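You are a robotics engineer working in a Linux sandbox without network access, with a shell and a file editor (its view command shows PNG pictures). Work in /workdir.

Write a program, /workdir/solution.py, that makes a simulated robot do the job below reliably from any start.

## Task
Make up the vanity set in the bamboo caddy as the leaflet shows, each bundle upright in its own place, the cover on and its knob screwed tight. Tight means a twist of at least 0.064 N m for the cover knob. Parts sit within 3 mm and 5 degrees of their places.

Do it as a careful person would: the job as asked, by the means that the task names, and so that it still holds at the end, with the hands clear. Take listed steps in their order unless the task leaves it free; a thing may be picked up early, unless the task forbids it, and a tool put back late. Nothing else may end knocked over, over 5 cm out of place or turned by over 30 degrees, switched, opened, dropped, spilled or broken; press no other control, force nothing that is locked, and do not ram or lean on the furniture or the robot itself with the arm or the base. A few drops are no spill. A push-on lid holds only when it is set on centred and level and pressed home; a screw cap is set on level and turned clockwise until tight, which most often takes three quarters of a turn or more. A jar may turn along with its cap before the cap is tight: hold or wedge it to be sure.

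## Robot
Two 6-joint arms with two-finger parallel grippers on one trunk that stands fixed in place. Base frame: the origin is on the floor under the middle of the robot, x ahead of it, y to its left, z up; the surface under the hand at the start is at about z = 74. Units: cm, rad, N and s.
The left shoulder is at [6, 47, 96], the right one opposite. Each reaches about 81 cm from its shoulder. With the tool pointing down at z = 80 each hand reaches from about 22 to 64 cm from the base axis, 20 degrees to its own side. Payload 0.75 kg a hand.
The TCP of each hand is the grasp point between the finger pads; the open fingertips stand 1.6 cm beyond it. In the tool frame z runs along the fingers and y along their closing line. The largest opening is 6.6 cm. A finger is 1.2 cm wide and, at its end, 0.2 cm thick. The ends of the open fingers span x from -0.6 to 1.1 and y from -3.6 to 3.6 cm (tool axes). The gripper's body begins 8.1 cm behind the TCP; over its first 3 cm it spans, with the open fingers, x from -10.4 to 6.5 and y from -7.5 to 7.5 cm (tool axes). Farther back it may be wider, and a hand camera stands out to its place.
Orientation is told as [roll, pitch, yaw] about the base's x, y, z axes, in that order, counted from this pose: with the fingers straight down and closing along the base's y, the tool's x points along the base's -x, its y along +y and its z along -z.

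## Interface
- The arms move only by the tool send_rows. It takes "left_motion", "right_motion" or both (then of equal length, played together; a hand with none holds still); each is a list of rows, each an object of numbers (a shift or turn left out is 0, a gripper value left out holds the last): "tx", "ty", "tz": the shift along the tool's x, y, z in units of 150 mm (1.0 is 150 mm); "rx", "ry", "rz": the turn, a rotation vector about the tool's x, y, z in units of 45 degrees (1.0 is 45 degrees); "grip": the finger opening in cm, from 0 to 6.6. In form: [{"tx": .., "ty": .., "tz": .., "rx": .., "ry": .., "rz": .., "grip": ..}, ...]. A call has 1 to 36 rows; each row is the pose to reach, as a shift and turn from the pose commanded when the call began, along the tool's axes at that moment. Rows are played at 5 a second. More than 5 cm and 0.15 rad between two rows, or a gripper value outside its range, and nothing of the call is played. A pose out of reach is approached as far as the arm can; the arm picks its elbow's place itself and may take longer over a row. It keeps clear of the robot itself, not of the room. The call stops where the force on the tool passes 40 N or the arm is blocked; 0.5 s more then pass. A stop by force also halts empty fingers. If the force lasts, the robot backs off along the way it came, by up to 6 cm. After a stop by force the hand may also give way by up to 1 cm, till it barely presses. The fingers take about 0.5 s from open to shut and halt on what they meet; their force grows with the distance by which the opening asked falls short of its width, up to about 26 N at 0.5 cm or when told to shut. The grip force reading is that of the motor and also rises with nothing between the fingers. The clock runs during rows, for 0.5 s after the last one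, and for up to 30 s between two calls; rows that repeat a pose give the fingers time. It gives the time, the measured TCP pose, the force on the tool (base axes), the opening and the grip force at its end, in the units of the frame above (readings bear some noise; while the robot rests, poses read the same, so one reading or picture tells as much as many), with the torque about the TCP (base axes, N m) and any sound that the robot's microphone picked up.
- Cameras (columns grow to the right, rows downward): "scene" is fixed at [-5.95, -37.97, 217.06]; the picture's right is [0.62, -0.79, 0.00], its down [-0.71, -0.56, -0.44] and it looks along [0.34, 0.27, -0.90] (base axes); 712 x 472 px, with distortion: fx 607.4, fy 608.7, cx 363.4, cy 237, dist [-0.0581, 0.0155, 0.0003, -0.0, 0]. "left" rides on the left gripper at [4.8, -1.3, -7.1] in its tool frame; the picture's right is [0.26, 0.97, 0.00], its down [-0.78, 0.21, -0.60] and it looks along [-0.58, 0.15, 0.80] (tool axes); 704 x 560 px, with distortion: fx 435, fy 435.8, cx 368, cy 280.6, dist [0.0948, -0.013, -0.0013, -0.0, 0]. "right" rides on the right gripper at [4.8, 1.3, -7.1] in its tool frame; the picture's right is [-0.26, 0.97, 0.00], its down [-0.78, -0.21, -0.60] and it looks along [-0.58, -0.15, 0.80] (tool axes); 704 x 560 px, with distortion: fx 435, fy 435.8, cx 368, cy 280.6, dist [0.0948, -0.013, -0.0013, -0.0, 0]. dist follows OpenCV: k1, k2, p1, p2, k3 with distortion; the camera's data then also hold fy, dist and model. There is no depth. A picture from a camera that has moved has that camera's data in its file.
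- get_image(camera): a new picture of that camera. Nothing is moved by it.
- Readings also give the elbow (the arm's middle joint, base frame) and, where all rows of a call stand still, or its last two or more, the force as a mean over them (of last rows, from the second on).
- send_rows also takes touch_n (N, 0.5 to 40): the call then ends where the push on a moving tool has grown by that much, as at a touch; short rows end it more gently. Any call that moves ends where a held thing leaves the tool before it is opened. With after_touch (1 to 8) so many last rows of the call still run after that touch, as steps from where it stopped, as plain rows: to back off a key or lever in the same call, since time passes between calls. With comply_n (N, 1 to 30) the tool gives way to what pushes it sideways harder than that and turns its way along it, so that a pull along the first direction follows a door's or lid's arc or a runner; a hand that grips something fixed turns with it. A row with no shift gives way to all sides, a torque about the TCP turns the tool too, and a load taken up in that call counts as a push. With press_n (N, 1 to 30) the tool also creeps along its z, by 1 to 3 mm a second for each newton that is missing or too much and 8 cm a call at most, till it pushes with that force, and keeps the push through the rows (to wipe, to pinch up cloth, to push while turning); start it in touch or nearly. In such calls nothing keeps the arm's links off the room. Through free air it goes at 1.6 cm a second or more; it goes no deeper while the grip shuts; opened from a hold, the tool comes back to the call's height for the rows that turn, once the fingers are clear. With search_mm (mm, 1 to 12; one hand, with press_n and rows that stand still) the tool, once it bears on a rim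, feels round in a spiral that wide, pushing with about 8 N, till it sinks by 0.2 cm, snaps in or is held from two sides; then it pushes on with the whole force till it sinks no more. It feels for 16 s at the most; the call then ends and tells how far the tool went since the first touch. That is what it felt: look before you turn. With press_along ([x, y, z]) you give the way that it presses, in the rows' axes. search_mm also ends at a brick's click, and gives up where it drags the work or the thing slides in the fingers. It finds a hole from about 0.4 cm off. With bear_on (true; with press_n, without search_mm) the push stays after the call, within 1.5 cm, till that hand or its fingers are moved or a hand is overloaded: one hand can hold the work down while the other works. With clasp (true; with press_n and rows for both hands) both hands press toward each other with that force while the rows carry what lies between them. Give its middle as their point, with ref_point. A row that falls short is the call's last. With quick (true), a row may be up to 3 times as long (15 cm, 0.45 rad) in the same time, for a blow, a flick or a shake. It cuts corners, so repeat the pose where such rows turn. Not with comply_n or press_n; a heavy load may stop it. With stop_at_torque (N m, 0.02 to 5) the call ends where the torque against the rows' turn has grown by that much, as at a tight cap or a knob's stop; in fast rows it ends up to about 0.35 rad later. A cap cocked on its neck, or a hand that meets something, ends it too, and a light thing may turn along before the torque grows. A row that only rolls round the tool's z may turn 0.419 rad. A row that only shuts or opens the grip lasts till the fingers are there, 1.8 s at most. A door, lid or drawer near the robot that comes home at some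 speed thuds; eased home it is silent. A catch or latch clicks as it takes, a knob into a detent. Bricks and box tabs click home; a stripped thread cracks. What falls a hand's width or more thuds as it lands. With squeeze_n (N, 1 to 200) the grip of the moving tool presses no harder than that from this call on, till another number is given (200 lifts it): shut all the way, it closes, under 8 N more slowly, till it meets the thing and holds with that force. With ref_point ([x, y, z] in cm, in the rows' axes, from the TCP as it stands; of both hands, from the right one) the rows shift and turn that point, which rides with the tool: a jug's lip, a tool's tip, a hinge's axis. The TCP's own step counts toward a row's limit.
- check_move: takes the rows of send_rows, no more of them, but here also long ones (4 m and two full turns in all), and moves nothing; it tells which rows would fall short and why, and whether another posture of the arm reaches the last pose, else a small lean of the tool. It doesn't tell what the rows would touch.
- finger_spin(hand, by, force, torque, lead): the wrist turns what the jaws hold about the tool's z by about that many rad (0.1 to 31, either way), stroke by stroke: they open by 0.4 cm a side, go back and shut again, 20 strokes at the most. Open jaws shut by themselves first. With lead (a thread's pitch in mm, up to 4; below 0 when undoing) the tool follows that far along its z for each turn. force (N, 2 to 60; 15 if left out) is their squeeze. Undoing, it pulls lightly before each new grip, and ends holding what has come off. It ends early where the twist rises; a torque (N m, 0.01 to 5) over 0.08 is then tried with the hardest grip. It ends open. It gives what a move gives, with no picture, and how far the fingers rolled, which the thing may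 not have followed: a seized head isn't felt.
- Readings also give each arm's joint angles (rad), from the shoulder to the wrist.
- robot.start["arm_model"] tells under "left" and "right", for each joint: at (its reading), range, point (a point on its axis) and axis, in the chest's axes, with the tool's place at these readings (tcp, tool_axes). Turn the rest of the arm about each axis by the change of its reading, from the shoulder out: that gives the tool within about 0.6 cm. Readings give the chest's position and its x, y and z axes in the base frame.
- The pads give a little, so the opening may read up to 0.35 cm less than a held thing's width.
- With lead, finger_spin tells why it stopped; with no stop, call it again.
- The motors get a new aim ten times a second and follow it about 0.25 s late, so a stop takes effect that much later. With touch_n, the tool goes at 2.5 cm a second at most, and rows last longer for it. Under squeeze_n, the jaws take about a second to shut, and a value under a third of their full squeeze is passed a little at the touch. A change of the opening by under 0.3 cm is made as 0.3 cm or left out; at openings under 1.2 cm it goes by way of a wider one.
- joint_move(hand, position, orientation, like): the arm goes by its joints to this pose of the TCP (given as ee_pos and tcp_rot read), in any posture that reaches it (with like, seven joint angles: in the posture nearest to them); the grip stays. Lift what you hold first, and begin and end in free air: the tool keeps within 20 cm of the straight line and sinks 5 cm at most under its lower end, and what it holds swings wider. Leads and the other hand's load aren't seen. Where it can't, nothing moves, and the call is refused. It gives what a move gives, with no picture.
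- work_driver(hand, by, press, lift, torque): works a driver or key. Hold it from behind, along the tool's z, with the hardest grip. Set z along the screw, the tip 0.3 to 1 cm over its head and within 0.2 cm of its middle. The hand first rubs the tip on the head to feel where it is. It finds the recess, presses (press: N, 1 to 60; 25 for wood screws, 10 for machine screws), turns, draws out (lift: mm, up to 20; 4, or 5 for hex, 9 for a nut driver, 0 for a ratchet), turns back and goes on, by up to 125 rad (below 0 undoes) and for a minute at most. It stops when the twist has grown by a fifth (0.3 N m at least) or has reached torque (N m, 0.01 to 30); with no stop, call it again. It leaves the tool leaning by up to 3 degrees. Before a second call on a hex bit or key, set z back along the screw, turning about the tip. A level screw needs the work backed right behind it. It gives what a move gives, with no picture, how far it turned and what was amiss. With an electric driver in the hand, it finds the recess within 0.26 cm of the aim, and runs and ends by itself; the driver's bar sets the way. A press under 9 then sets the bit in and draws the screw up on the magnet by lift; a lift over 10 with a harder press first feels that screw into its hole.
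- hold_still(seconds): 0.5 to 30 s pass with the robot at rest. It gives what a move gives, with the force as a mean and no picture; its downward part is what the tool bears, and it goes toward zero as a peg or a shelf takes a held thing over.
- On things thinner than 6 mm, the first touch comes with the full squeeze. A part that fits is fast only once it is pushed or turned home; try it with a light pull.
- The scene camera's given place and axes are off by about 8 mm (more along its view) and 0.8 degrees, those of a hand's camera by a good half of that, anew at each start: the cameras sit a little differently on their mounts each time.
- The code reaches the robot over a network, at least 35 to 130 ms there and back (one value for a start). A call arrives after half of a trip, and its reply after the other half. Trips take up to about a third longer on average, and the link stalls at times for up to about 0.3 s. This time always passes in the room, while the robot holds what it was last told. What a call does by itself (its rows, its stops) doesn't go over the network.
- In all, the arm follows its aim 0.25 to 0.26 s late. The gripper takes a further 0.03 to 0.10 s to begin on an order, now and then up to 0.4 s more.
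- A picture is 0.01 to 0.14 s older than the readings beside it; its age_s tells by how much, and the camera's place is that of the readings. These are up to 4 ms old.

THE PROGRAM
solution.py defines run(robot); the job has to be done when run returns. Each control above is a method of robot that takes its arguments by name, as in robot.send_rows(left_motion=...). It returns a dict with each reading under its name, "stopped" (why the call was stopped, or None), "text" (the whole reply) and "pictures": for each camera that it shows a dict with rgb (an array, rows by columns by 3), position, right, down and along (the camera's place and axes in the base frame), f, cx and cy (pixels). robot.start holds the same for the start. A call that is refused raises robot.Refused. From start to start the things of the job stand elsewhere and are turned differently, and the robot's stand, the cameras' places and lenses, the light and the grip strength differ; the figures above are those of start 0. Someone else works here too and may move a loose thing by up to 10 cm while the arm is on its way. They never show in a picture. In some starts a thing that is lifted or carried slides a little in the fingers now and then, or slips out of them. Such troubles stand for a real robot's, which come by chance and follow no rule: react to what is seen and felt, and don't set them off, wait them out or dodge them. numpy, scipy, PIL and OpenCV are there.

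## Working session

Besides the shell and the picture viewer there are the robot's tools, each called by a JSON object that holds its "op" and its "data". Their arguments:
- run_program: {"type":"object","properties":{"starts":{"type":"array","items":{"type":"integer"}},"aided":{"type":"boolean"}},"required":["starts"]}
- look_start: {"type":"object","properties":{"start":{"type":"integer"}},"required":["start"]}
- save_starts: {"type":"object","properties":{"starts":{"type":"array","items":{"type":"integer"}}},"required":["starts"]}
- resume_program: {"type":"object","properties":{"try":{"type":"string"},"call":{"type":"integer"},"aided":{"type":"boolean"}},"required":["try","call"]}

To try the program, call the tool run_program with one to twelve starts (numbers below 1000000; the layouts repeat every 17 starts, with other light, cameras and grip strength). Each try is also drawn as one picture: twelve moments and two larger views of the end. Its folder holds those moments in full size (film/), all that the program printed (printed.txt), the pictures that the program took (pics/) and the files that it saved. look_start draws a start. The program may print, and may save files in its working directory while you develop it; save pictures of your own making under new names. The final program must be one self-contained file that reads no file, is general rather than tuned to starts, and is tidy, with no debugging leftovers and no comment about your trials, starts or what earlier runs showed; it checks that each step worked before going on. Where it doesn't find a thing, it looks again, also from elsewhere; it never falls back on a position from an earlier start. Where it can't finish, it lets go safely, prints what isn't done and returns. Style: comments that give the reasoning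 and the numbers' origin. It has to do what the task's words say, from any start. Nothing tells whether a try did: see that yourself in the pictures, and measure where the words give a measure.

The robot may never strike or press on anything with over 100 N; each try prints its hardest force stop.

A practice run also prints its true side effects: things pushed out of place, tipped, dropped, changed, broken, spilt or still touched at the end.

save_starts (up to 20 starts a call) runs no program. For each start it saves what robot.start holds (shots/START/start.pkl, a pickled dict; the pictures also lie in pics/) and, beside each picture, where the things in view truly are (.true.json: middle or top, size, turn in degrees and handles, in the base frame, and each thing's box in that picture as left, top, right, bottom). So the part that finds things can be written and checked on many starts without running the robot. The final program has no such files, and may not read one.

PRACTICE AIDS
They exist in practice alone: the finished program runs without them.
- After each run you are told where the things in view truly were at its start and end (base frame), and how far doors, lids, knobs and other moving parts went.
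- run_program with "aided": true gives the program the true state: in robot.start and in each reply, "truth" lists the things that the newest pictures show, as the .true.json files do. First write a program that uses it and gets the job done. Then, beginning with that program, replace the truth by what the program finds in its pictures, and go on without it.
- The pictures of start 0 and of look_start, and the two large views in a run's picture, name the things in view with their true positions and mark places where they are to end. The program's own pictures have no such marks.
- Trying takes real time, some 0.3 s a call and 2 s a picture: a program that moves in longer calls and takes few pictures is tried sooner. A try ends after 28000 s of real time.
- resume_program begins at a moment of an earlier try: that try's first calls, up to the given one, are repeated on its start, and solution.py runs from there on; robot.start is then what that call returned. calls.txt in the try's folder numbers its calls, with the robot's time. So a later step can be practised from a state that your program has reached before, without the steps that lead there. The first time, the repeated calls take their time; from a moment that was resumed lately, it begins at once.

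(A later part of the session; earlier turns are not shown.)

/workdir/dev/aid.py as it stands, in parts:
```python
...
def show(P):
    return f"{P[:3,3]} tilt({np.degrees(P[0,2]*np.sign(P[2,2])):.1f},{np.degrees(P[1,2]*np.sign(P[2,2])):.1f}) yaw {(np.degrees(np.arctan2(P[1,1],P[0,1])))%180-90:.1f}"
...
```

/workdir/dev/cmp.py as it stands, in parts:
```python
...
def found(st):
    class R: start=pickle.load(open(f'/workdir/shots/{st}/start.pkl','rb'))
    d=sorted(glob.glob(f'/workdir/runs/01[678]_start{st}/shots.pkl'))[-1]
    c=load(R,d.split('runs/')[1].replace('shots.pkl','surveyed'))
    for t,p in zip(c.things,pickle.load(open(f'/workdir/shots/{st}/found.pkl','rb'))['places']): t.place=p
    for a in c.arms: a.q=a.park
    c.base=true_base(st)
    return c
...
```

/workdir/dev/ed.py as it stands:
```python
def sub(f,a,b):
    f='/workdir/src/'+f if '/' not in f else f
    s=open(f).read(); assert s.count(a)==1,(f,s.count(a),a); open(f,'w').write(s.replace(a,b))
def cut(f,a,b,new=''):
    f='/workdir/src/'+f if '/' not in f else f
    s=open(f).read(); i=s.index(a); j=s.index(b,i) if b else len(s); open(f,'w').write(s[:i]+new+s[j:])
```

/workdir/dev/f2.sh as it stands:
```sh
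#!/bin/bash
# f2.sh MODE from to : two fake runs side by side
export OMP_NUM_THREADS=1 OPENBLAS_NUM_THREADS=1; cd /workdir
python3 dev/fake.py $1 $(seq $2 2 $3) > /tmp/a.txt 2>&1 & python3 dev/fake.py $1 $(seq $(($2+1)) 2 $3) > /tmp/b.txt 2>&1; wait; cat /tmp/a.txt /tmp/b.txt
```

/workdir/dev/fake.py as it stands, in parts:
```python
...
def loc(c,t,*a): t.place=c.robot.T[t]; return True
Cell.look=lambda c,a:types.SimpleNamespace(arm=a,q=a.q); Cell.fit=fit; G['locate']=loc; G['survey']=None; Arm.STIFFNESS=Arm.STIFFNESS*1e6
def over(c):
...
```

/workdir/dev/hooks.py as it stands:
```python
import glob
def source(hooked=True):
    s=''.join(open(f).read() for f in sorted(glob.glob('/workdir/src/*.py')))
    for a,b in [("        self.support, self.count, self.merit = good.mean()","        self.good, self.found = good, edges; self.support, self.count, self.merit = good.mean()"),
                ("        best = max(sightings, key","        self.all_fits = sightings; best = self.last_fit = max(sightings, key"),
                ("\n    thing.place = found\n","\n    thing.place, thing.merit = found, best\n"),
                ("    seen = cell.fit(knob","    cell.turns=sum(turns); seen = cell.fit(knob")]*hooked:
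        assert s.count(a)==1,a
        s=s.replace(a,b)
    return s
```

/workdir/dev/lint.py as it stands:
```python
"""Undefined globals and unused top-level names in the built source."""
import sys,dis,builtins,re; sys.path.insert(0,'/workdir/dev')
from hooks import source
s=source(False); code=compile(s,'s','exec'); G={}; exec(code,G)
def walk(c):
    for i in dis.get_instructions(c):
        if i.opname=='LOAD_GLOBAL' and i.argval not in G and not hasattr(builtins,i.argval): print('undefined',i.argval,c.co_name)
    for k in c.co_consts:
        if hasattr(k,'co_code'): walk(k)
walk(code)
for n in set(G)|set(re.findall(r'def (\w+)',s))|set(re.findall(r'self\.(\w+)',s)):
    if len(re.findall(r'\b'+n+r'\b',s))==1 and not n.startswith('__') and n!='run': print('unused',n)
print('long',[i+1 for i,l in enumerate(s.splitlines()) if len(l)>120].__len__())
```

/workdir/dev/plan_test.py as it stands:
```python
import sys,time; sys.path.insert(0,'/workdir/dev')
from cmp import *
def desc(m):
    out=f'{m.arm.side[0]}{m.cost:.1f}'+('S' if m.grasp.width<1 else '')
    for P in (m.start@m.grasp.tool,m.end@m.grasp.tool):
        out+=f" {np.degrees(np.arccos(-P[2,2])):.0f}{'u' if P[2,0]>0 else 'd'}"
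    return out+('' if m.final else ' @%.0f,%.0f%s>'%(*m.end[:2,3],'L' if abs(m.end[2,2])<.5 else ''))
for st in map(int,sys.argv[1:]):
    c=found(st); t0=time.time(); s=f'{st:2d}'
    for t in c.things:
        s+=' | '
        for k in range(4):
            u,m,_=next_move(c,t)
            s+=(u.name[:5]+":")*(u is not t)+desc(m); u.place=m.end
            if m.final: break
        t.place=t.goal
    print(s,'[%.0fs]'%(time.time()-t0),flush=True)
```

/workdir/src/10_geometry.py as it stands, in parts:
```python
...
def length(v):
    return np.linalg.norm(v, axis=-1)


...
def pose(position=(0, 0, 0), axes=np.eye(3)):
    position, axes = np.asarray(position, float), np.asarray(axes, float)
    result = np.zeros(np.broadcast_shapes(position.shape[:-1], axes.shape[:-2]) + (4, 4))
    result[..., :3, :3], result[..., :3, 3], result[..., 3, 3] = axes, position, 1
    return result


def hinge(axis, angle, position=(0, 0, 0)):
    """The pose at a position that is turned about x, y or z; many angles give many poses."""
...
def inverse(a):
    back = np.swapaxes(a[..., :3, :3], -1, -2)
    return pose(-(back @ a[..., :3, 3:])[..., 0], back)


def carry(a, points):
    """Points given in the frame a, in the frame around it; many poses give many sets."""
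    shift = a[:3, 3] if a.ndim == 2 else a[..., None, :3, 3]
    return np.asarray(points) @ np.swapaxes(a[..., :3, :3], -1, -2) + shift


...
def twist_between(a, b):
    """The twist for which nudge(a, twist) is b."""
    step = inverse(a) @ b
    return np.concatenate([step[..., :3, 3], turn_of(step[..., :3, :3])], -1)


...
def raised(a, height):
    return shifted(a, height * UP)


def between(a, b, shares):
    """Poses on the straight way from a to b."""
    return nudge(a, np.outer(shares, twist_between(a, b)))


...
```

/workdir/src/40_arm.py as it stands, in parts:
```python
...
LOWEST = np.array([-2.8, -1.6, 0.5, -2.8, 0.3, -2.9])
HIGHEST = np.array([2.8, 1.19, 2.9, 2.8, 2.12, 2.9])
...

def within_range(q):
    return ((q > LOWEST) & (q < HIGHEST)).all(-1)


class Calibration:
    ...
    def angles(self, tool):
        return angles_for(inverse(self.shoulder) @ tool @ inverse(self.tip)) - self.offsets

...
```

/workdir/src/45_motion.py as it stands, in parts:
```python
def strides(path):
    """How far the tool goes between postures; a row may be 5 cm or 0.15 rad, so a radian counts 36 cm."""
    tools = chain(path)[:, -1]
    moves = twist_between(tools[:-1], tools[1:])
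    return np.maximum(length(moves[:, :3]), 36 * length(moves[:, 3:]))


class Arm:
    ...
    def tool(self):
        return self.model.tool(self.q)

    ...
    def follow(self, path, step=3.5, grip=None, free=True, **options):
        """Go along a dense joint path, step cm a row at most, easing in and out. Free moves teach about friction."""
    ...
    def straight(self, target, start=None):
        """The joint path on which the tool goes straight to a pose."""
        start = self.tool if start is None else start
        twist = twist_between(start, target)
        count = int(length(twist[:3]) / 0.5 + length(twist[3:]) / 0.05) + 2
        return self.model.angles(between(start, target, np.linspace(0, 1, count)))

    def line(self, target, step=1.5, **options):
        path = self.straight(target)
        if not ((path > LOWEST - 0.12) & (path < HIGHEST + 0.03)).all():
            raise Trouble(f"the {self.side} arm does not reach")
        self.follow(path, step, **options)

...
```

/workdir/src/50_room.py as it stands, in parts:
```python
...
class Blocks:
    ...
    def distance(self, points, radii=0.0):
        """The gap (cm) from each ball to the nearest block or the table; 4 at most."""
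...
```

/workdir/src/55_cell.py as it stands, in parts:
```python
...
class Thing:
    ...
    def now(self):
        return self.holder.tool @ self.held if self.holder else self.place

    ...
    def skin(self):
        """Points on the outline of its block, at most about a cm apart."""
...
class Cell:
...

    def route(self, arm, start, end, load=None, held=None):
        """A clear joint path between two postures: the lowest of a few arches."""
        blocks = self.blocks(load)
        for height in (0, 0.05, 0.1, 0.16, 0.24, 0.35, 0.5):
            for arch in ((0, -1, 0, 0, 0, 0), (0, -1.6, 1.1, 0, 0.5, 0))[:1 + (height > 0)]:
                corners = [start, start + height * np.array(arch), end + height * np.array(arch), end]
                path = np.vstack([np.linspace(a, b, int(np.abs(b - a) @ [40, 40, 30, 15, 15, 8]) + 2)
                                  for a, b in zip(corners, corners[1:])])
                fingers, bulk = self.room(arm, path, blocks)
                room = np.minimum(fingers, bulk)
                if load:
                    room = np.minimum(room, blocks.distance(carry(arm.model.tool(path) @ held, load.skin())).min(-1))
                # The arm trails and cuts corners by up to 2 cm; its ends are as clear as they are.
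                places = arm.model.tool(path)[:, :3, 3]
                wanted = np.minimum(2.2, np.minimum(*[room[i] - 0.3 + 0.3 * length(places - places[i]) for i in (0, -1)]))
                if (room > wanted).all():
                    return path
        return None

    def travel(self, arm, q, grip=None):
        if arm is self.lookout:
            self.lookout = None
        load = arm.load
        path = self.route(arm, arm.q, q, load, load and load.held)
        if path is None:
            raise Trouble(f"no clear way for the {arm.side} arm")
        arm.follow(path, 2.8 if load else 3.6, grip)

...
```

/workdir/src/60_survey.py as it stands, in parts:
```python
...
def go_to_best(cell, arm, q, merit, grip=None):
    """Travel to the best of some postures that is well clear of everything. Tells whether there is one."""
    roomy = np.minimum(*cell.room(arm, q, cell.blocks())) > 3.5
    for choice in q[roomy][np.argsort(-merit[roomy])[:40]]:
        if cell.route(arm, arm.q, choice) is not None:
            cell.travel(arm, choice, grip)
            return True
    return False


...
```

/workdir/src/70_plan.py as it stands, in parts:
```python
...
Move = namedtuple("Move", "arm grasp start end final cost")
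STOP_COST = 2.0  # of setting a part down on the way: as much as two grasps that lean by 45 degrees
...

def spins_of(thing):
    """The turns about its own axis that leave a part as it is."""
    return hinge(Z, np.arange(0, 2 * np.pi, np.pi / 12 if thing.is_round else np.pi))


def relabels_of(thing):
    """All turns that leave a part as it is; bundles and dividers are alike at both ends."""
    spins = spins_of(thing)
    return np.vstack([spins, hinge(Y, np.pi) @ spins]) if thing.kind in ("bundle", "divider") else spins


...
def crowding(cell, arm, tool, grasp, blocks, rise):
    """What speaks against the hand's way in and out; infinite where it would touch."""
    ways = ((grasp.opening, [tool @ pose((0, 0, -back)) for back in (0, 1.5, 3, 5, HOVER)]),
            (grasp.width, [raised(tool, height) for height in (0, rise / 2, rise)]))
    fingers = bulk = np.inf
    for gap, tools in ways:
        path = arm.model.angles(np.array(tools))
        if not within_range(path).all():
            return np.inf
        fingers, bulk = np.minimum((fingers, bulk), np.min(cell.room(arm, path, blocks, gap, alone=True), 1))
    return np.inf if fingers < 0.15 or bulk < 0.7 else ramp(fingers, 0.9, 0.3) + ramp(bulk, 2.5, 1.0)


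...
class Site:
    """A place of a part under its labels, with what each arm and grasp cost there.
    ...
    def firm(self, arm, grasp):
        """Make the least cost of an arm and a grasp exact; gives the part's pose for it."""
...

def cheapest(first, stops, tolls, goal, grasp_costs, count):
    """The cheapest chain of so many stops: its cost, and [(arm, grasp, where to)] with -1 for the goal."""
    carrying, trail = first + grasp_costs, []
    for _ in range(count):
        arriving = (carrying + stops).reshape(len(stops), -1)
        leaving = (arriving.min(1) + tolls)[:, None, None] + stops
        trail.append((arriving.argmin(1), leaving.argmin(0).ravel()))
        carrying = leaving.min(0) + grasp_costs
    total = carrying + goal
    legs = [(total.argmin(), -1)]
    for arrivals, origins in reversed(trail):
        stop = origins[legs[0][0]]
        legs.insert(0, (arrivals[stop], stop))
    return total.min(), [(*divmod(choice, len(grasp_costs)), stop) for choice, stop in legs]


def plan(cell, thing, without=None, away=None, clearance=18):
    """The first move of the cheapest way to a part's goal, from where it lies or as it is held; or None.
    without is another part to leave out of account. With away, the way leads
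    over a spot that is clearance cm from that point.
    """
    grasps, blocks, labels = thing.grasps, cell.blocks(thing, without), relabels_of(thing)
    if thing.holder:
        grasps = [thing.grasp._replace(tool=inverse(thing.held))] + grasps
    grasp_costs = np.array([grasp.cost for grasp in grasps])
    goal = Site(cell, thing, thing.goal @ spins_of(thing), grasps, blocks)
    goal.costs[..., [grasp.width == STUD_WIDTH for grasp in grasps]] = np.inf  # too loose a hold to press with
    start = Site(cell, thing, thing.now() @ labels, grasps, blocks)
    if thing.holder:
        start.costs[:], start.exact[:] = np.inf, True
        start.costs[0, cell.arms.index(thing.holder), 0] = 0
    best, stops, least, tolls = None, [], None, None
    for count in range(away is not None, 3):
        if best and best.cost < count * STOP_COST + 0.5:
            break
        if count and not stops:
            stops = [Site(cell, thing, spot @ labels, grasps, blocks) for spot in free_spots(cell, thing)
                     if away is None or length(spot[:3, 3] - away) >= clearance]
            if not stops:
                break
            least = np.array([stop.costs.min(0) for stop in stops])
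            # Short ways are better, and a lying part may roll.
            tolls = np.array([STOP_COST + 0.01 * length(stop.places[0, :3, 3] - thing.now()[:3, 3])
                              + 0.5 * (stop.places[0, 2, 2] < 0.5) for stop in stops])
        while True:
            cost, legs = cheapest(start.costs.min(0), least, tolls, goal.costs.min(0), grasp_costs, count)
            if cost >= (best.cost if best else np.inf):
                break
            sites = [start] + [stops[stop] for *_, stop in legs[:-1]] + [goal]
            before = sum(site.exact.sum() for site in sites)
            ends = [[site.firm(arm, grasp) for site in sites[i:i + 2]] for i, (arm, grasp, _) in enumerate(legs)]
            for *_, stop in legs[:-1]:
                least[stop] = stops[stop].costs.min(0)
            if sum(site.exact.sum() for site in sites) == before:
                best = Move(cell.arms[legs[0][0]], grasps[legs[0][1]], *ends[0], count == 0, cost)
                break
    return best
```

```bash
cd /workdir && export OMP_NUM_THREADS=1 OPENBLAS_NUM_THREADS=1; PYTHONPATH=dev python3 - <<'E'
from ed import *
sub('40_arm.py','''def within_range(q):
    return ((q > LOWEST) & (q < HIGHEST)).all(-1)
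''','''def within_range(q, slack=0.0):
    """Whether postures are allowed; in passing, the margins may be used up to some slack (rad)."""
    return ((q > LOWEST - slack) & (q < HIGHEST + slack / 4)).all(-1)
''')
sub('45_motion.py','''        if not ((path > LOWEST - 0.12) & (path < HIGHEST + 0.03)).all():
''','''        if not within_range(path, 0.16).all():
''')
sub('70_plan.py','''        if not within_range(path).all():
''','''        if not within_range(path, 0.1).all():
''')
cut('55_cell.py','    def route(self','    def travel(','''    def route(self, arm, end):
        """A clear joint path to a posture: the first of some ways that keeps its margin."""
        load = arm.load
        blocks = self.blocks(load)
        for path, margin in ways(arm, end):
            room = np.minimum(*self.room(arm, path, blocks))
            if load:
                room = np.minimum(room, blocks.distance(carry(arm.model.tool(path) @ load.held, load.skin())).min(-1))
            # Its ends are as clear as they are.
            places = arm.model.tool(path)[:, :3, 3]
            wanted = np.minimum(*[room[i] - 0.3 + 0.3 * length(places - places[i]) for i in (0, -1)])
            if (room > np.minimum(wanted, margin)).all():
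                return path
        return None

''')
sub('55_cell.py','''        load = arm.load
        path = self.route(arm, arm.q, q, load, load and load.held)
''','''        path = self.route(arm, q)
''')
sub('55_cell.py',"arm.follow(path, 2.8 if load else 3.6, grip)","arm.follow(path, 1.5 if by_stud(arm.load) else 2.8 if arm.load else 3.6, grip)")
sub('60_survey.py',"cell.route(arm, arm.q, choice)","cell.route(arm, choice)")
open('/workdir/src/50_room.py','a').write('''

def by_stud(load):
    return load is not None and load.grasp.width == STUD_WIDTH


def ways(arm, end):
    """Joint paths to a posture, from low to high, each with the margin (cm) that it needs."""
    if by_stud(arm.load):
        # A small slide ends this hold, so the cover glides low, from where it would land upright.
        path = arm.straight(arm.model.tool(end))
        if within_range(path, 0.1).all() and np.abs(np.diff(path, axis=0)).max() < 0.5:
            yield path, 0.7
    for height in (0, 0.05, 0.1, 0.16, 0.24, 0.35, 0.5):
        for arch in height * np.array([(0, -1, 0, 0, 0, 0), (0, -1.6, 1.1, 0, 0.5, 0)])[:1 + (height > 0)]:
            corners = [arm.q, arm.q + arch, end + arch, end]
            yield np.vstack([np.linspace(a, b, int(np.abs(b - a) @ [40, 40, 30, 15, 15, 8]) + 2)
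                             for a, b in zip(corners, corners[1:])]), 2.2  # the trailing arm cuts corners by 2 cm
''')
sub('70_plan.py','''            # Short ways are better, and a lying part may roll.
            tolls = np.array([STOP_COST + 0.01 * length(stop.places[0, :3, 3] - thing.now()[:3, 3])
                              + 0.5 * (stop.places[0, 2, 2] < 0.5) for stop in stops])
''','''            tolls = np.array([toll(thing, stop.places, blocks) for stop in stops])
''')
sub('70_plan.py','''def cheapest(''','''def toll(thing, places, blocks):
    """What a stop costs: short ways are better, a lying part may roll, and the cover should not have to rise."""
    start = thing.now()
    place = places[length(twist_between(start, places)[:, 3:]).argmin()]
    cost = STOP_COST + 0.01 * length(place[:3, 3] - start[:3, 3]) + 0.5 * (places[0, 2, 2] < 0.5)
    if thing.kind == "cover":
        way = between(raised(start, place[2, 3] - start[2, 3]), place, np.linspace(0.2, 1, 9))
        cost += 2 * STOP_COST * (blocks.distance(carry(raised(way, 2.7), thing.skin())).min() < 1.1)
    return cost


def cheapest(''')
E
python3 dev/lint.py; (python3 dev/plan_test.py 1 2 4 6 > /tmp/c1.txt &  python3 dev/plan_test.py 9 12 16 8 > /tmp/c2.txt; wait); cat /tmp/c1.txt /tmp/c2.txt
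```

```text
long 9
 1 | r2.7 45u 45u | r1.5 30u 30u | l0.5 20u 20u | l7.9 45d 45u @-18,11>l2.3 30d 30d | r1.0 30d 30d | r11.7S 50u 50u @-6,-10>l1.3 30u 30u | r1.5 30d 30d [2s]
 2 | r2.0 30u 30u | r1.2 20u 20u | l1.1 30d 30d | l4.3 38d 38d | r1.8 38u 38u | l9.6S 50u 50u @-12,8>l3.3 38u 38u | r0.6 20d 20d [2s]
 4 | r0.6 10d 10d | r0.2 0d 0d | l0.9 30d 30d | l3.2 30d 30d | r0.0 0d 0d | r5.9S 35d 35d @0,11>r1.5 30d 30d | r0.1 10d 10d [1s]
 6 | r1.4 30u 30u | r0.8 20u 20u | l2.4 38d 52u | r8.0 52u 52u @6,-8>l0.7 20d 20d | l1.3 20d 20d | l4.2S 20d 20d @-12,11>l0.4 20u 20u | r0.6 20d 20d [1s]
 9 | r1.4 30u 30u | r0.8 20u 20u | l1.4 30u 30u | l4.6 30d 30d @-6,-8>r1.2 20d 20d | l2.8 10d 10d @-6,-10>r0.4 20d 20d | r9.5S 35d 35d @-6,-10>r0.9 20u 20u | r0.5 20d 20d [2s]
12 | r2.0 30u 30u | r1.2 20u 20u | l3.4 30d 60u | l9.0 52u 52u @-12,-10>r2.0 30d 30d | r0.4 20u 20u | r11.7S 50u 50u @6,-10>r1.2 30u 30u | r1.4 30d 30d [3s]
16 | r0.8 20u 20u | r0.5 10d 10d | l0.1 10u 10u | l0.7 20d 20d | r1.2 30d 30d | r6.3S 35d 35d @-6,11>l1.0 30u 30u | r9.6 45d 45u @18,-10L>r2.8 30d 60u [12s]
 8 | l2.6 38u 38u | r3.0 45u 45u | l2.5 38d 52u | l4.3 38d 52u @-24,11>l0.1 0d 0d | l0.2 10d 10d | r4.8 43u 45u | r2.4 45u 45u [3s]
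```

```bash
cd /workdir && export OMP_NUM_THREADS=1 OPENBLAS_NUM_THREADS=1; cat > /tmp/a.py <<'E'
import sys; sys.path.insert(0,'/workdir/dev')
from cmp import *
for st in (1,9,12):
    c=found(st)
    for t in c.things[:5]: t.place=t.goal
    t=c.cover; B=c.blocks(t); W=[g for g in t.grasps if g.width>1]
    print(st,show(t.place),c.knob.place[:3,3],[a.model.shoulder[:3,3] for a in c.arms], [(int(round(np.degrees(np.arccos(-g.tool[2,2])))),'u' if g.tool[2,0]>0 else 'd') for g in W][-8:])
    for y in (11,7.5,2,-3,-7.5):
        row=''
        for x in range(-27,28,3):
            best=(9,0,0)
            for yaw in np.arange(0,np.pi,np.pi/12):
                P=hinge(Z,yaw,(x,y,2.9)); rim=carry(P,t.skin())*(1,1,0)+(0,0,.8)
                if c.blocks(t,mat=False).distance(rim).min()<.8 or (np.abs(rim[:,:2]-BOARD_MIDDLE)>BOARD_HALF+2).any(): continue
                s=Site(c,t,P@relabels_of(t),W,B)
                for a in (0,1):
                    g=s.costs[:,a].min(0).argmin(); s.firm(a,g); best=min(best,(s.costs[:,a,g].min(),np.degrees(yaw),a))
            row+='    .   ' if best[0]>=9 else ' %.1f/%3d'%best[:2]
        print('%4.1f'%y,row)
E
python3 /tmp/a.py
```

```text
1 [ 7.83 14.95  2.9 ] tilt(-0.0,0.0) yaw 5.1 [19.1 -8.9  1.3] [array([-39.63, -49.09,  20.93]), array([ 54.18, -38.86,  21.01])] [(20, 'd'), (30, 'u'), (30, 'd'), (38, 'u'), (38, 'd'), (45, 'u'), (45, 'd'), (52, 'u')]
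11.0     .       .    0.5/ 29 0.5/ 29 0.7/ 29 0.8/ 29 1.0/ 29 2.2/ 29    .       .    3.2/165    .       .       .       .       .       .       .       .   
 7.5  0.1/ 90 0.1/ 74 0.2/ 45 0.2/ 59 0.2/ 59 0.4/ 29 0.9/ 14    .       .       .       .       .       .       .    0.2/ 90    .    0.1/ 90    .    0.0/ 90
 2.0  0.0/ 90 0.0/ 74 0.0/119 0.0/119 0.0/ 59    .       .       .       .       .       .       .       .       .    0.1/ 90    .    0.0/ 90    .    0.0/ 90
-3.0  0.0/ 90 0.0/ 74 0.0/  0 0.0/  0 0.0/ 74    .       .       .       .       .       .       .       .       .       .    0.0/  0 0.0/  0    .    0.0/ 90
-7.5  0.0/ 90 0.0/ 90 0.0/  0 0.0/  0 0.0/  0 0.0/  0 0.1/  0 1.8/  0 2.4/  0    .       .    2.1/  0    .    0.0/ 59    .    0.0/119 0.0/ 29    .    0.0/ 90
9 [3.69 9.66 2.9 ] tilt(0.0,-0.0) yaw 10.3 [11.8 -5.5  1.3] [array([-51.76, -46.21,  20.94]), array([ 42.5 , -43.96,  21.01])] [(20, 'd'), (30, 'u'), (30, 'd'), (38, 'u'), (38, 'd'), (45, 'u'), (45, 'd'), (52, 'u')]
11.0     .       .    0.6/ 29 0.7/ 29 0.9/ 29 1.2/ 29 1.6/ 29 3.2/ 29    .       .    2.3/165    .       .       .       .       .       .       .       .   
 7.5  0.2/ 90 0.2/ 74 0.2/ 59 0.4/ 90 0.5/ 59 0.7/ 29 1.4/ 14    .       .       .    4.1/  0    .       .       .    0.1/ 90    .    0.0/ 90    .    0.0/ 90
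 2.0  0.0/ 90 0.0/ 74 0.0/ 45 0.1/ 59 0.2/ 59    .       .       .       .       .       .       .       .       .       .       .    0.0/ 90    .    0.0/ 90
-3.0  0.0/ 90 0.0/ 74 0.0/  0 0.0/  0 0.0/ 74    .       .       .       .       .       .       .       .       .       .       .       .       .    0.0/ 90
-7.5  0.0/ 90 0.0/ 90 0.0/  0 0.0/  0 0.0/  0 0.0/  0 0.1/  0 1.3/  0    .       .       .       .       .       .       .    0.0/ 45 0.0/ 29 0.0/ 90 0.0/ 90
12 [ 0.69 11.95  2.9 ] tilt(-0.0,-0.0) yaw -27.0 [-17.21 -11.8    1.3 ] [array([-54.83, -45.77,  20.97]), array([ 38.86, -49.  ,  20.84])] [(20, 'd'), (30, 'u'), (30, 'd'), (38, 'u'), (38, 'd'), (45, 'u'), (45, 'd'), (52, 'u')]
11.0     .       .    0.7/ 29 0.8/ 29 1.1/ 29 1.5/ 29 2.0/ 29    .       .       .       .       .       .       .       .       .       .       .       .   
 7.5  0.2/ 90 0.2/ 74 0.4/ 59 0.5/ 59 0.7/ 59 0.9/ 29 1.7/ 14    .       .       .       .       .       .       .    0.2/ 90    .    0.2/ 90    .    0.1/ 90
 2.0  0.0/ 90 0.0/ 74 0.1/ 59 0.2/ 45 0.2/ 59    .       .       .       .       .       .       .       .       .    0.1/ 90    .    0.0/ 90    .    0.0/ 90
-3.0  0.0/ 90 0.0/ 74 0.0/  0 0.0/  0 0.7/119    .       .       .       .       .       .       .       .       .       .    0.0/  0 0.0/  0    .    0.0/ 90
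-7.5  0.0/ 90 0.0/ 90 0.0/ 14    .       .    0.1/165 0.3/165 1.5/  0    .       .    1.8/  0 1.8/  0 0.1/  0 0.0/  0 0.0/  0 0.0/  0 0.0/  0 0.0/ 90 0.0/ 90
```

```bash
cd /workdir && export OMP_NUM_THREADS=1 OPENBLAS_NUM_THREADS=1; PYTHONPATH=dev python3 - <<'E'
from ed import *
cut('50_room.py','    if by_stud(arm.load):','    for height in (0, 0.05','''    if by_stud(arm.load):
        # A small slide ends this hold, so the cover glides so low that it would land upright:
        # straight, or else around an end of the caddy.
        tools = between(arm.tool, arm.model.tool(end), np.linspace(0, 1, 4))
        for x in (None, 19.5 * arm.sign, -19.5 * arm.sign):
            if x:
                tools[1:3, :3, 3] = [(x, y, tools[3, 2, 3] + 1.2) for y in tools[::3, 1, 3]]
            path = np.vstack([arm.straight(b, a) for a, b in zip(tools, tools[1:])])
            if within_range(path, 0.1).all() and np.abs(np.diff(path, axis=0)).max() < 0.5:
                yield path, 0.7
''')
E
cat >> /tmp/x.py <<'E'
E
sed -i 's/^Cell.look=lambda/route0=Cell.route\ndef route(c,a,q):\n    p=route0(c,a,q)\n    if p is not None and by_stud(a.load): c.robot.notes.append("glide%.1f"%((a.model.tool(p)@a.load.held)[:,2,3].max()-2.9))\n    return p\nCell.route=route\nCell.look=lambda/' dev/fake.py; time dev/f2.sh 0 0 16
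```

```text
0 | OK  [671s 13s]
2 glide20.7 | OK  [760s 8s]
4 glide3.0 | OK  [662s 6s]
6 glide3.0 | OK  [697s 7s]
8 | OK  [707s 9s]
10 | OK  [676s 6s]
12 glide3.7 | OK  [770s 9s]
14 | OK  [715s 15s]
16 glide3.0 | OK  [698s 24s]
1 glide14.4 | OK  [768s 8s]
3 | OK  [605s 5s]
5 | OK  [604s 5s]
7 | OK  [606s 4s]
9 glide13.7 | OK  [774s 8s]
11 | OK  [609s 4s]
13 | OK  [613s 5s]
15 | OK  [613s 5s]
real	1m38.713s
user	2m23.161s
sys	0m0.206s
```

```bash
cd /workdir && export OMP_NUM_THREADS=1 OPENBLAS_NUM_THREADS=1; cat > /tmp/a.py <<'E'
import sys; sys.path.insert(0,'/workdir/dev')
from cmp import *
for st in (1,2,9):
    c=found(st)
    for t in c.things[:5]: t.place=t.goal
    t=c.cover; m=plan(c,t); a=m.arm; t.held=inverse(m.grasp.tool); t.grasp=m.grasp; t.holder=a; a.load=t; a.gap=.5
    a.q=a.model.angles(raised(m.start,3)@m.grasp.tool); end=a.model.angles(raised(m.end,2.5)@m.grasp.tool); B=c.blocks(t)
    print(st,show(m.start),show(m.end),a.q,end)
    tools = between(a.tool, a.model.tool(end), np.linspace(0, 1, 4))
    for x in (None, 19.5 * a.sign):
        if x: tools[1:3, :3, 3] = [(x, y, tools[3, 2, 3] + 1.2) for y in tools[::3, 1, 3]]
        path = np.vstack([a.straight(v, u) for u, v in zip(tools, tools[1:])])
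        print(' ',x,within_range(path,.1).all(),path.min(0),path.max(0),np.min(c.room(a,path,B),1),B.distance(carry(a.model.tool(path)@t.held,t.skin())).min())
E
python3 /tmp/a.py
```

```text
1 [ 7.83 14.95  2.9 ] tilt(-0.0,0.0) yaw 5.1 [ -6.  -10.    2.9] tilt(0.0,0.0) yaw -0.0 [ 0.72  0.95  0.99 -0.83  0.51 -2.14] [ 1.25  1.03  0.85 -0.98  1.   -1.65]
  None True [ 0.72  0.9   0.85 -1.03  0.51 -2.14] [ 1.25  1.03  1.09 -0.83  1.   -1.65] [1.12 2.17] -1.6987148523330688
  19.5 True [ 0.57  0.32  0.85 -1.71  0.29 -2.14] [ 1.25  1.03  2.18 -0.83  1.   -0.91] [4.   3.84] 0.6529412269592285
2 [-3.93 10.95  2.9 ] tilt(-0.0,-0.0) yaw -19.8 [-12.    7.5   2.9] tilt(0.0,0.0) yaw 30.0 [-0.61  1.03  0.84 -0.63  0.53 -2.33] [-0.81  0.78  1.35  1.12  0.52  1.6 ]
  None False [-0.81  0.78  0.84 -0.63  0.2  -3.16] [-0.61  1.03  1.35  1.12  0.53  3.01] [4. 4.] 2.5
  -19.5 False [-0.81  0.56  0.84 -1.15 -0.01 -2.98] [-0.47  1.03  1.72  1.59  0.53  2.06] [4. 4.] 2.5
9 [3.69 9.66 2.9 ] tilt(0.0,-0.0) yaw 10.3 [ -6.  -10.    2.9] tilt(0.0,0.0) yaw -0.0 [ 0.6   0.83  1.08  0.04  0.63 -0.23] [ 1.06  0.64  1.44 -0.6   0.58  0.85]
  None True [ 0.6   0.64  1.08 -0.6   0.51 -0.23] [1.06 0.83 1.44 0.04 0.63 0.85] [1.24 4.  ] -1.7278892993927002
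  19.5 False [ 0.35  0.12  1.08 -0.69  0.12 -0.65] [1.06 0.83 2.29 0.32 0.63 0.86] [4. 4.] 0.3620160222053528
```

```bash
cd /workdir && export OMP_NUM_THREADS=1 OPENBLAS_NUM_THREADS=1; PYTHONPATH=dev python3 - <<'E'
from ed import *
cut('50_room.py','def by_stud',None,'''def arches(start, end):
    """Joint paths between two postures, from low to high."""
    for height in (0, 0.05, 0.1, 0.16, 0.24, 0.35, 0.5):
        for arch in height * np.array([(0, -1, 0, 0, 0, 0), (0, -1.6, 1.1, 0, 0.5, 0)])[:1 + (height > 0)]:
            corners = [start, start + arch, end + arch, end]
            yield np.vstack([np.linspace(a, b, int(np.abs(b - a) @ [40, 40, 30, 15, 15, 8]) + 2)
                             for a, b in zip(corners, corners[1:])])


def glides(arm, start, end):
    """Joint paths between two tool poses that stay low: straight, or around an end of the caddy."""
    shares = (0, 1 / 3, 2 / 3, 1)
    for x, spin in [(0, 0), *product((20.5 * arm.sign, -20.5 * arm.sign), (0, 0.5, -0.5))]:
        tools = between(start, end, shares)
        if x:
            tools[1:3] = hinge(Z, spin, [(x, y, end[2, 3] + 1.3) for y in tools[::3, 1, 3]]) @ pose(axes=tools[1:3, :3, :3])
        path = np.vstack([arm.straight(b, a) for a, b in zip(tools, tools[1:])])
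        if within_range(path, 0.05).all() and np.abs(np.diff(path, axis=0)).max() < 0.5:
            yield path
''')
cut('55_cell.py','    def route(self','    def travel(','''    def first_clear(self, arm, paths, margin, load, held, **options):
        """The first of some joint paths that keeps a margin (cm), or None. Its ends are as clear as they are."""
        blocks = self.blocks(load)
        for path in paths:
            room, tools = np.minimum(*self.room(arm, path, blocks, **options)), arm.model.tool(path)
            if load:
                room = np.minimum(room, blocks.distance(carry(tools @ held, load.skin())).min(-1))
            wanted = np.minimum(*[room[i] - 0.3 + 0.3 * length((tools - tools[i])[:, :3, 3]) for i in (0, -1)])
            if (room > np.minimum(wanted, margin)).all():
                return path
        return None

    def route(self, arm, end):
        """A clear joint path to a posture, or None. The arm trails and, unless it is slow, cuts corners by 2 cm."""
        load, path = (arm.load, arm.load and arm.load.held), None
        if arm.load and by_stud(arm.load.grasp):
            path = self.first_clear(arm, glides(arm, arm.tool, arm.model.tool(end)), 0.6, *load)
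        return self.first_clear(arm, arches(arm.q, end), 2.2, *load) if path is None else path

''')
sub('55_cell.py',"1.5 if by_stud(arm.load) else 2.8 if arm.load else 3.6","3.6 if not arm.load else 1.8 if by_stud(arm.load.grasp) else 2.8")
cut('70_plan.py','def toll(','def cheapest(','''def must_rise(cell, thing, move):
    """Whether a move lifts the cover high by its stud. A small slide ends that hold, so it should glide low."""
    start, end = (raised(place, height) @ move.grasp.tool
                  for place, height in ((move.start, 0 if thing.holder else 3), (move.end, 2.5)))
    return by_stud(move.grasp) and cell.first_clear(move.arm, glides(move.arm, start, end), 0.8, thing,
                                                    inverse(move.grasp.tool), gap=STUD_WIDTH, alone=True) is None


''')
sub('70_plan.py','''            tolls = np.array([toll(thing, stop.places, blocks) for stop in stops])
''','''            # Short ways are better, and a lying part may roll.
            tolls = np.array([STOP_COST + 0.01 * length(stop.places[0, :3, 3] - thing.now()[:3, 3])
                              + 0.5 * (stop.places[0, 2, 2] < 0.5) for stop in stops])
''')
sub('70_plan.py',"[grasp.width == STUD_WIDTH for grasp in grasps]","[by_stud(grasp) for grasp in grasps]")
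sub('70_plan.py','''def spins_of(''','''def by_stud(grasp):
    return grasp.width == STUD_WIDTH


def spins_of(''')
sub('70_plan.py',"best, stops, least, tolls = None, [], None, None","best, stops, least, tolls, fined = None, [], None, None, set()")
sub('70_plan.py','''            for *_, stop in legs[:-1]:
                least[stop] = stops[stop].costs.min(0)
            if sum(site.exact.sum() for site in sites) == before:
                best = Move(cell.arms[legs[0][0]], grasps[legs[0][1]], *ends[0], count == 0, cost)
                break
''','''            arm, grasp, _ = legs[0]
            move = Move(cell.arms[arm], grasps[grasp], *ends[0], count == 0, cost)
            if sum(site.exact.sum() for site in sites) == before:
                if legs[0] in fined or not must_rise(cell, thing, move):
                    best = move
                    break
                fined.add(legs[0])
                sites[1].costs[:, arm, grasp] += 2 * STOP_COST
            for *_, stop in legs[:-1]:
                least[stop] = stops[stop].costs.min(0)
''')
sub('dev/fake.py',"by_stud(a.load)","a.load and by_stud(a.load.grasp)")
E
python3 dev/lint.py; (python3 dev/plan_test.py 1 2 4 6 > /tmp/c1.txt &  python3 dev/plan_test.py 9 12 16 > /tmp/c2.txt; wait); cat /tmp/c1.txt /tmp/c2.txt | cut -d'|' -f1,7,8; python3 dev/fake.py 0 1 2 & python3 dev/fake.py 0 9 12; wait
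```

```text
long 10
 1 | r11.7S 50u 50u @-6,-10>l1.3 30u 30u | r1.5 30d 30d [3s]
 2 | l8.7S 50u 50u @-18,-3>l2.5 45u 45u | r0.6 20d 20d [1s]
 4 | r4.9S 35d 35d @12,-10>r0.1 10d 10d | r0.1 10d 10d [1s]
 6 | l4.2S 20d 20d @-12,11>l0.4 20u 20u | r0.6 20d 20d [1s]
 9 | r5.7S 35d 35d @-12,-10>r1.1 30d 30d | r0.5 20d 20d [2s]
12 | r7.7S 50u 50u @6,-10>r1.2 30u 30u | r1.4 30d 30d [2s]
16 | r5.0S 35d 35d @0,-10>r0.3 10d 10d | r9.6 45d 45u @18,-10L>r2.8 30d 60u [12s]
9 glide3.8 | OK  [765s 8s]
1 glide3.8 | OK  [768s 10s]
12 glide3.8 | OK  [768s 8s]
2 glide3.8 | OK  [737s 7s]
```

```bash
cd /workdir && export OMP_NUM_THREADS=1 OPENBLAS_NUM_THREADS=1; PYTHONPATH=dev python3 - <<'E'
from ed import *
cut('70_plan.py','def must_rise(','def cheapest(','''def stud_risk(cell, thing, move):
    """What speaks against carrying the cover by its stud. A small slide ends that hold: the way should be short and low."""
    start, end = (raised(place, height) @ move.grasp.tool
                  for place, height in ((move.start, 0 if thing.holder else 3), (move.end, 2.5)))
    path = cell.first_clear(move.arm, glides(move.arm, start, end), 0.7, thing, inverse(move.grasp.tool),
                            gap=STUD_WIDTH, alone=True)
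    return 4 * STOP_COST if path is None else 0.05 * strides(path).sum()


''')
sub('70_plan.py',"not must_rise(cell, thing, move)","not by_stud(move.grasp)")
sub('70_plan.py',"sites[1].costs[:, arm, grasp] += 2 * STOP_COST","sites[1].costs[:, arm, grasp] += stud_risk(cell, thing, move)")
E
python3 dev/lint.py; (python3 dev/plan_test.py 1 2 4 6 > /tmp/c1.txt &  python3 dev/plan_test.py 9 12 16 > /tmp/c2.txt; wait); cat /tmp/c1.txt /tmp/c2.txt | cut -d'|' -f1,7,8; python3 dev/fake.py 0 1 2 4 & python3 dev/fake.py 0 9 12 16; wait
```

```text
long 11
 1 | r15.7S 50u 50u @-6,-10>l1.3 30u 30u | r1.5 30d 30d [4s]
 2 | l10.5S 50u 50u @-18,-3>l2.5 45u 45u | r0.6 20d 20d [2s]
 4 | r6.5S 35d 35d @0,11>r1.5 30d 30d | r0.1 10d 10d [2s]
 6 | l4.9S 20d 20d @-18,8>l0.4 20u 20u | r0.6 20d 20d [8s]
 9 | r8.8S 35d 35d @-6,-10>r0.9 20u 20u | r0.5 20d 20d [5s]
12 | r10.0S 50u 50u @18,-10>r1.2 30u 30u | r1.4 30d 30d [4s]
16 | r6.9S 35d 35d @-6,11>l1.0 30u 30u | r9.6 45d 45u @18,-10L>r2.8 30d 60u [17s]
1 glide3.8 | OK  [768s 10s]
9 glide3.8 | OK  [776s 12s]
2 glide3.8 | OK  [737s 8s]
12 glide3.8 | OK  [769s 10s]
4 glide3.0 | OK  [662s 7s]
16 glide3.0 | OK  [698s 28s]
```

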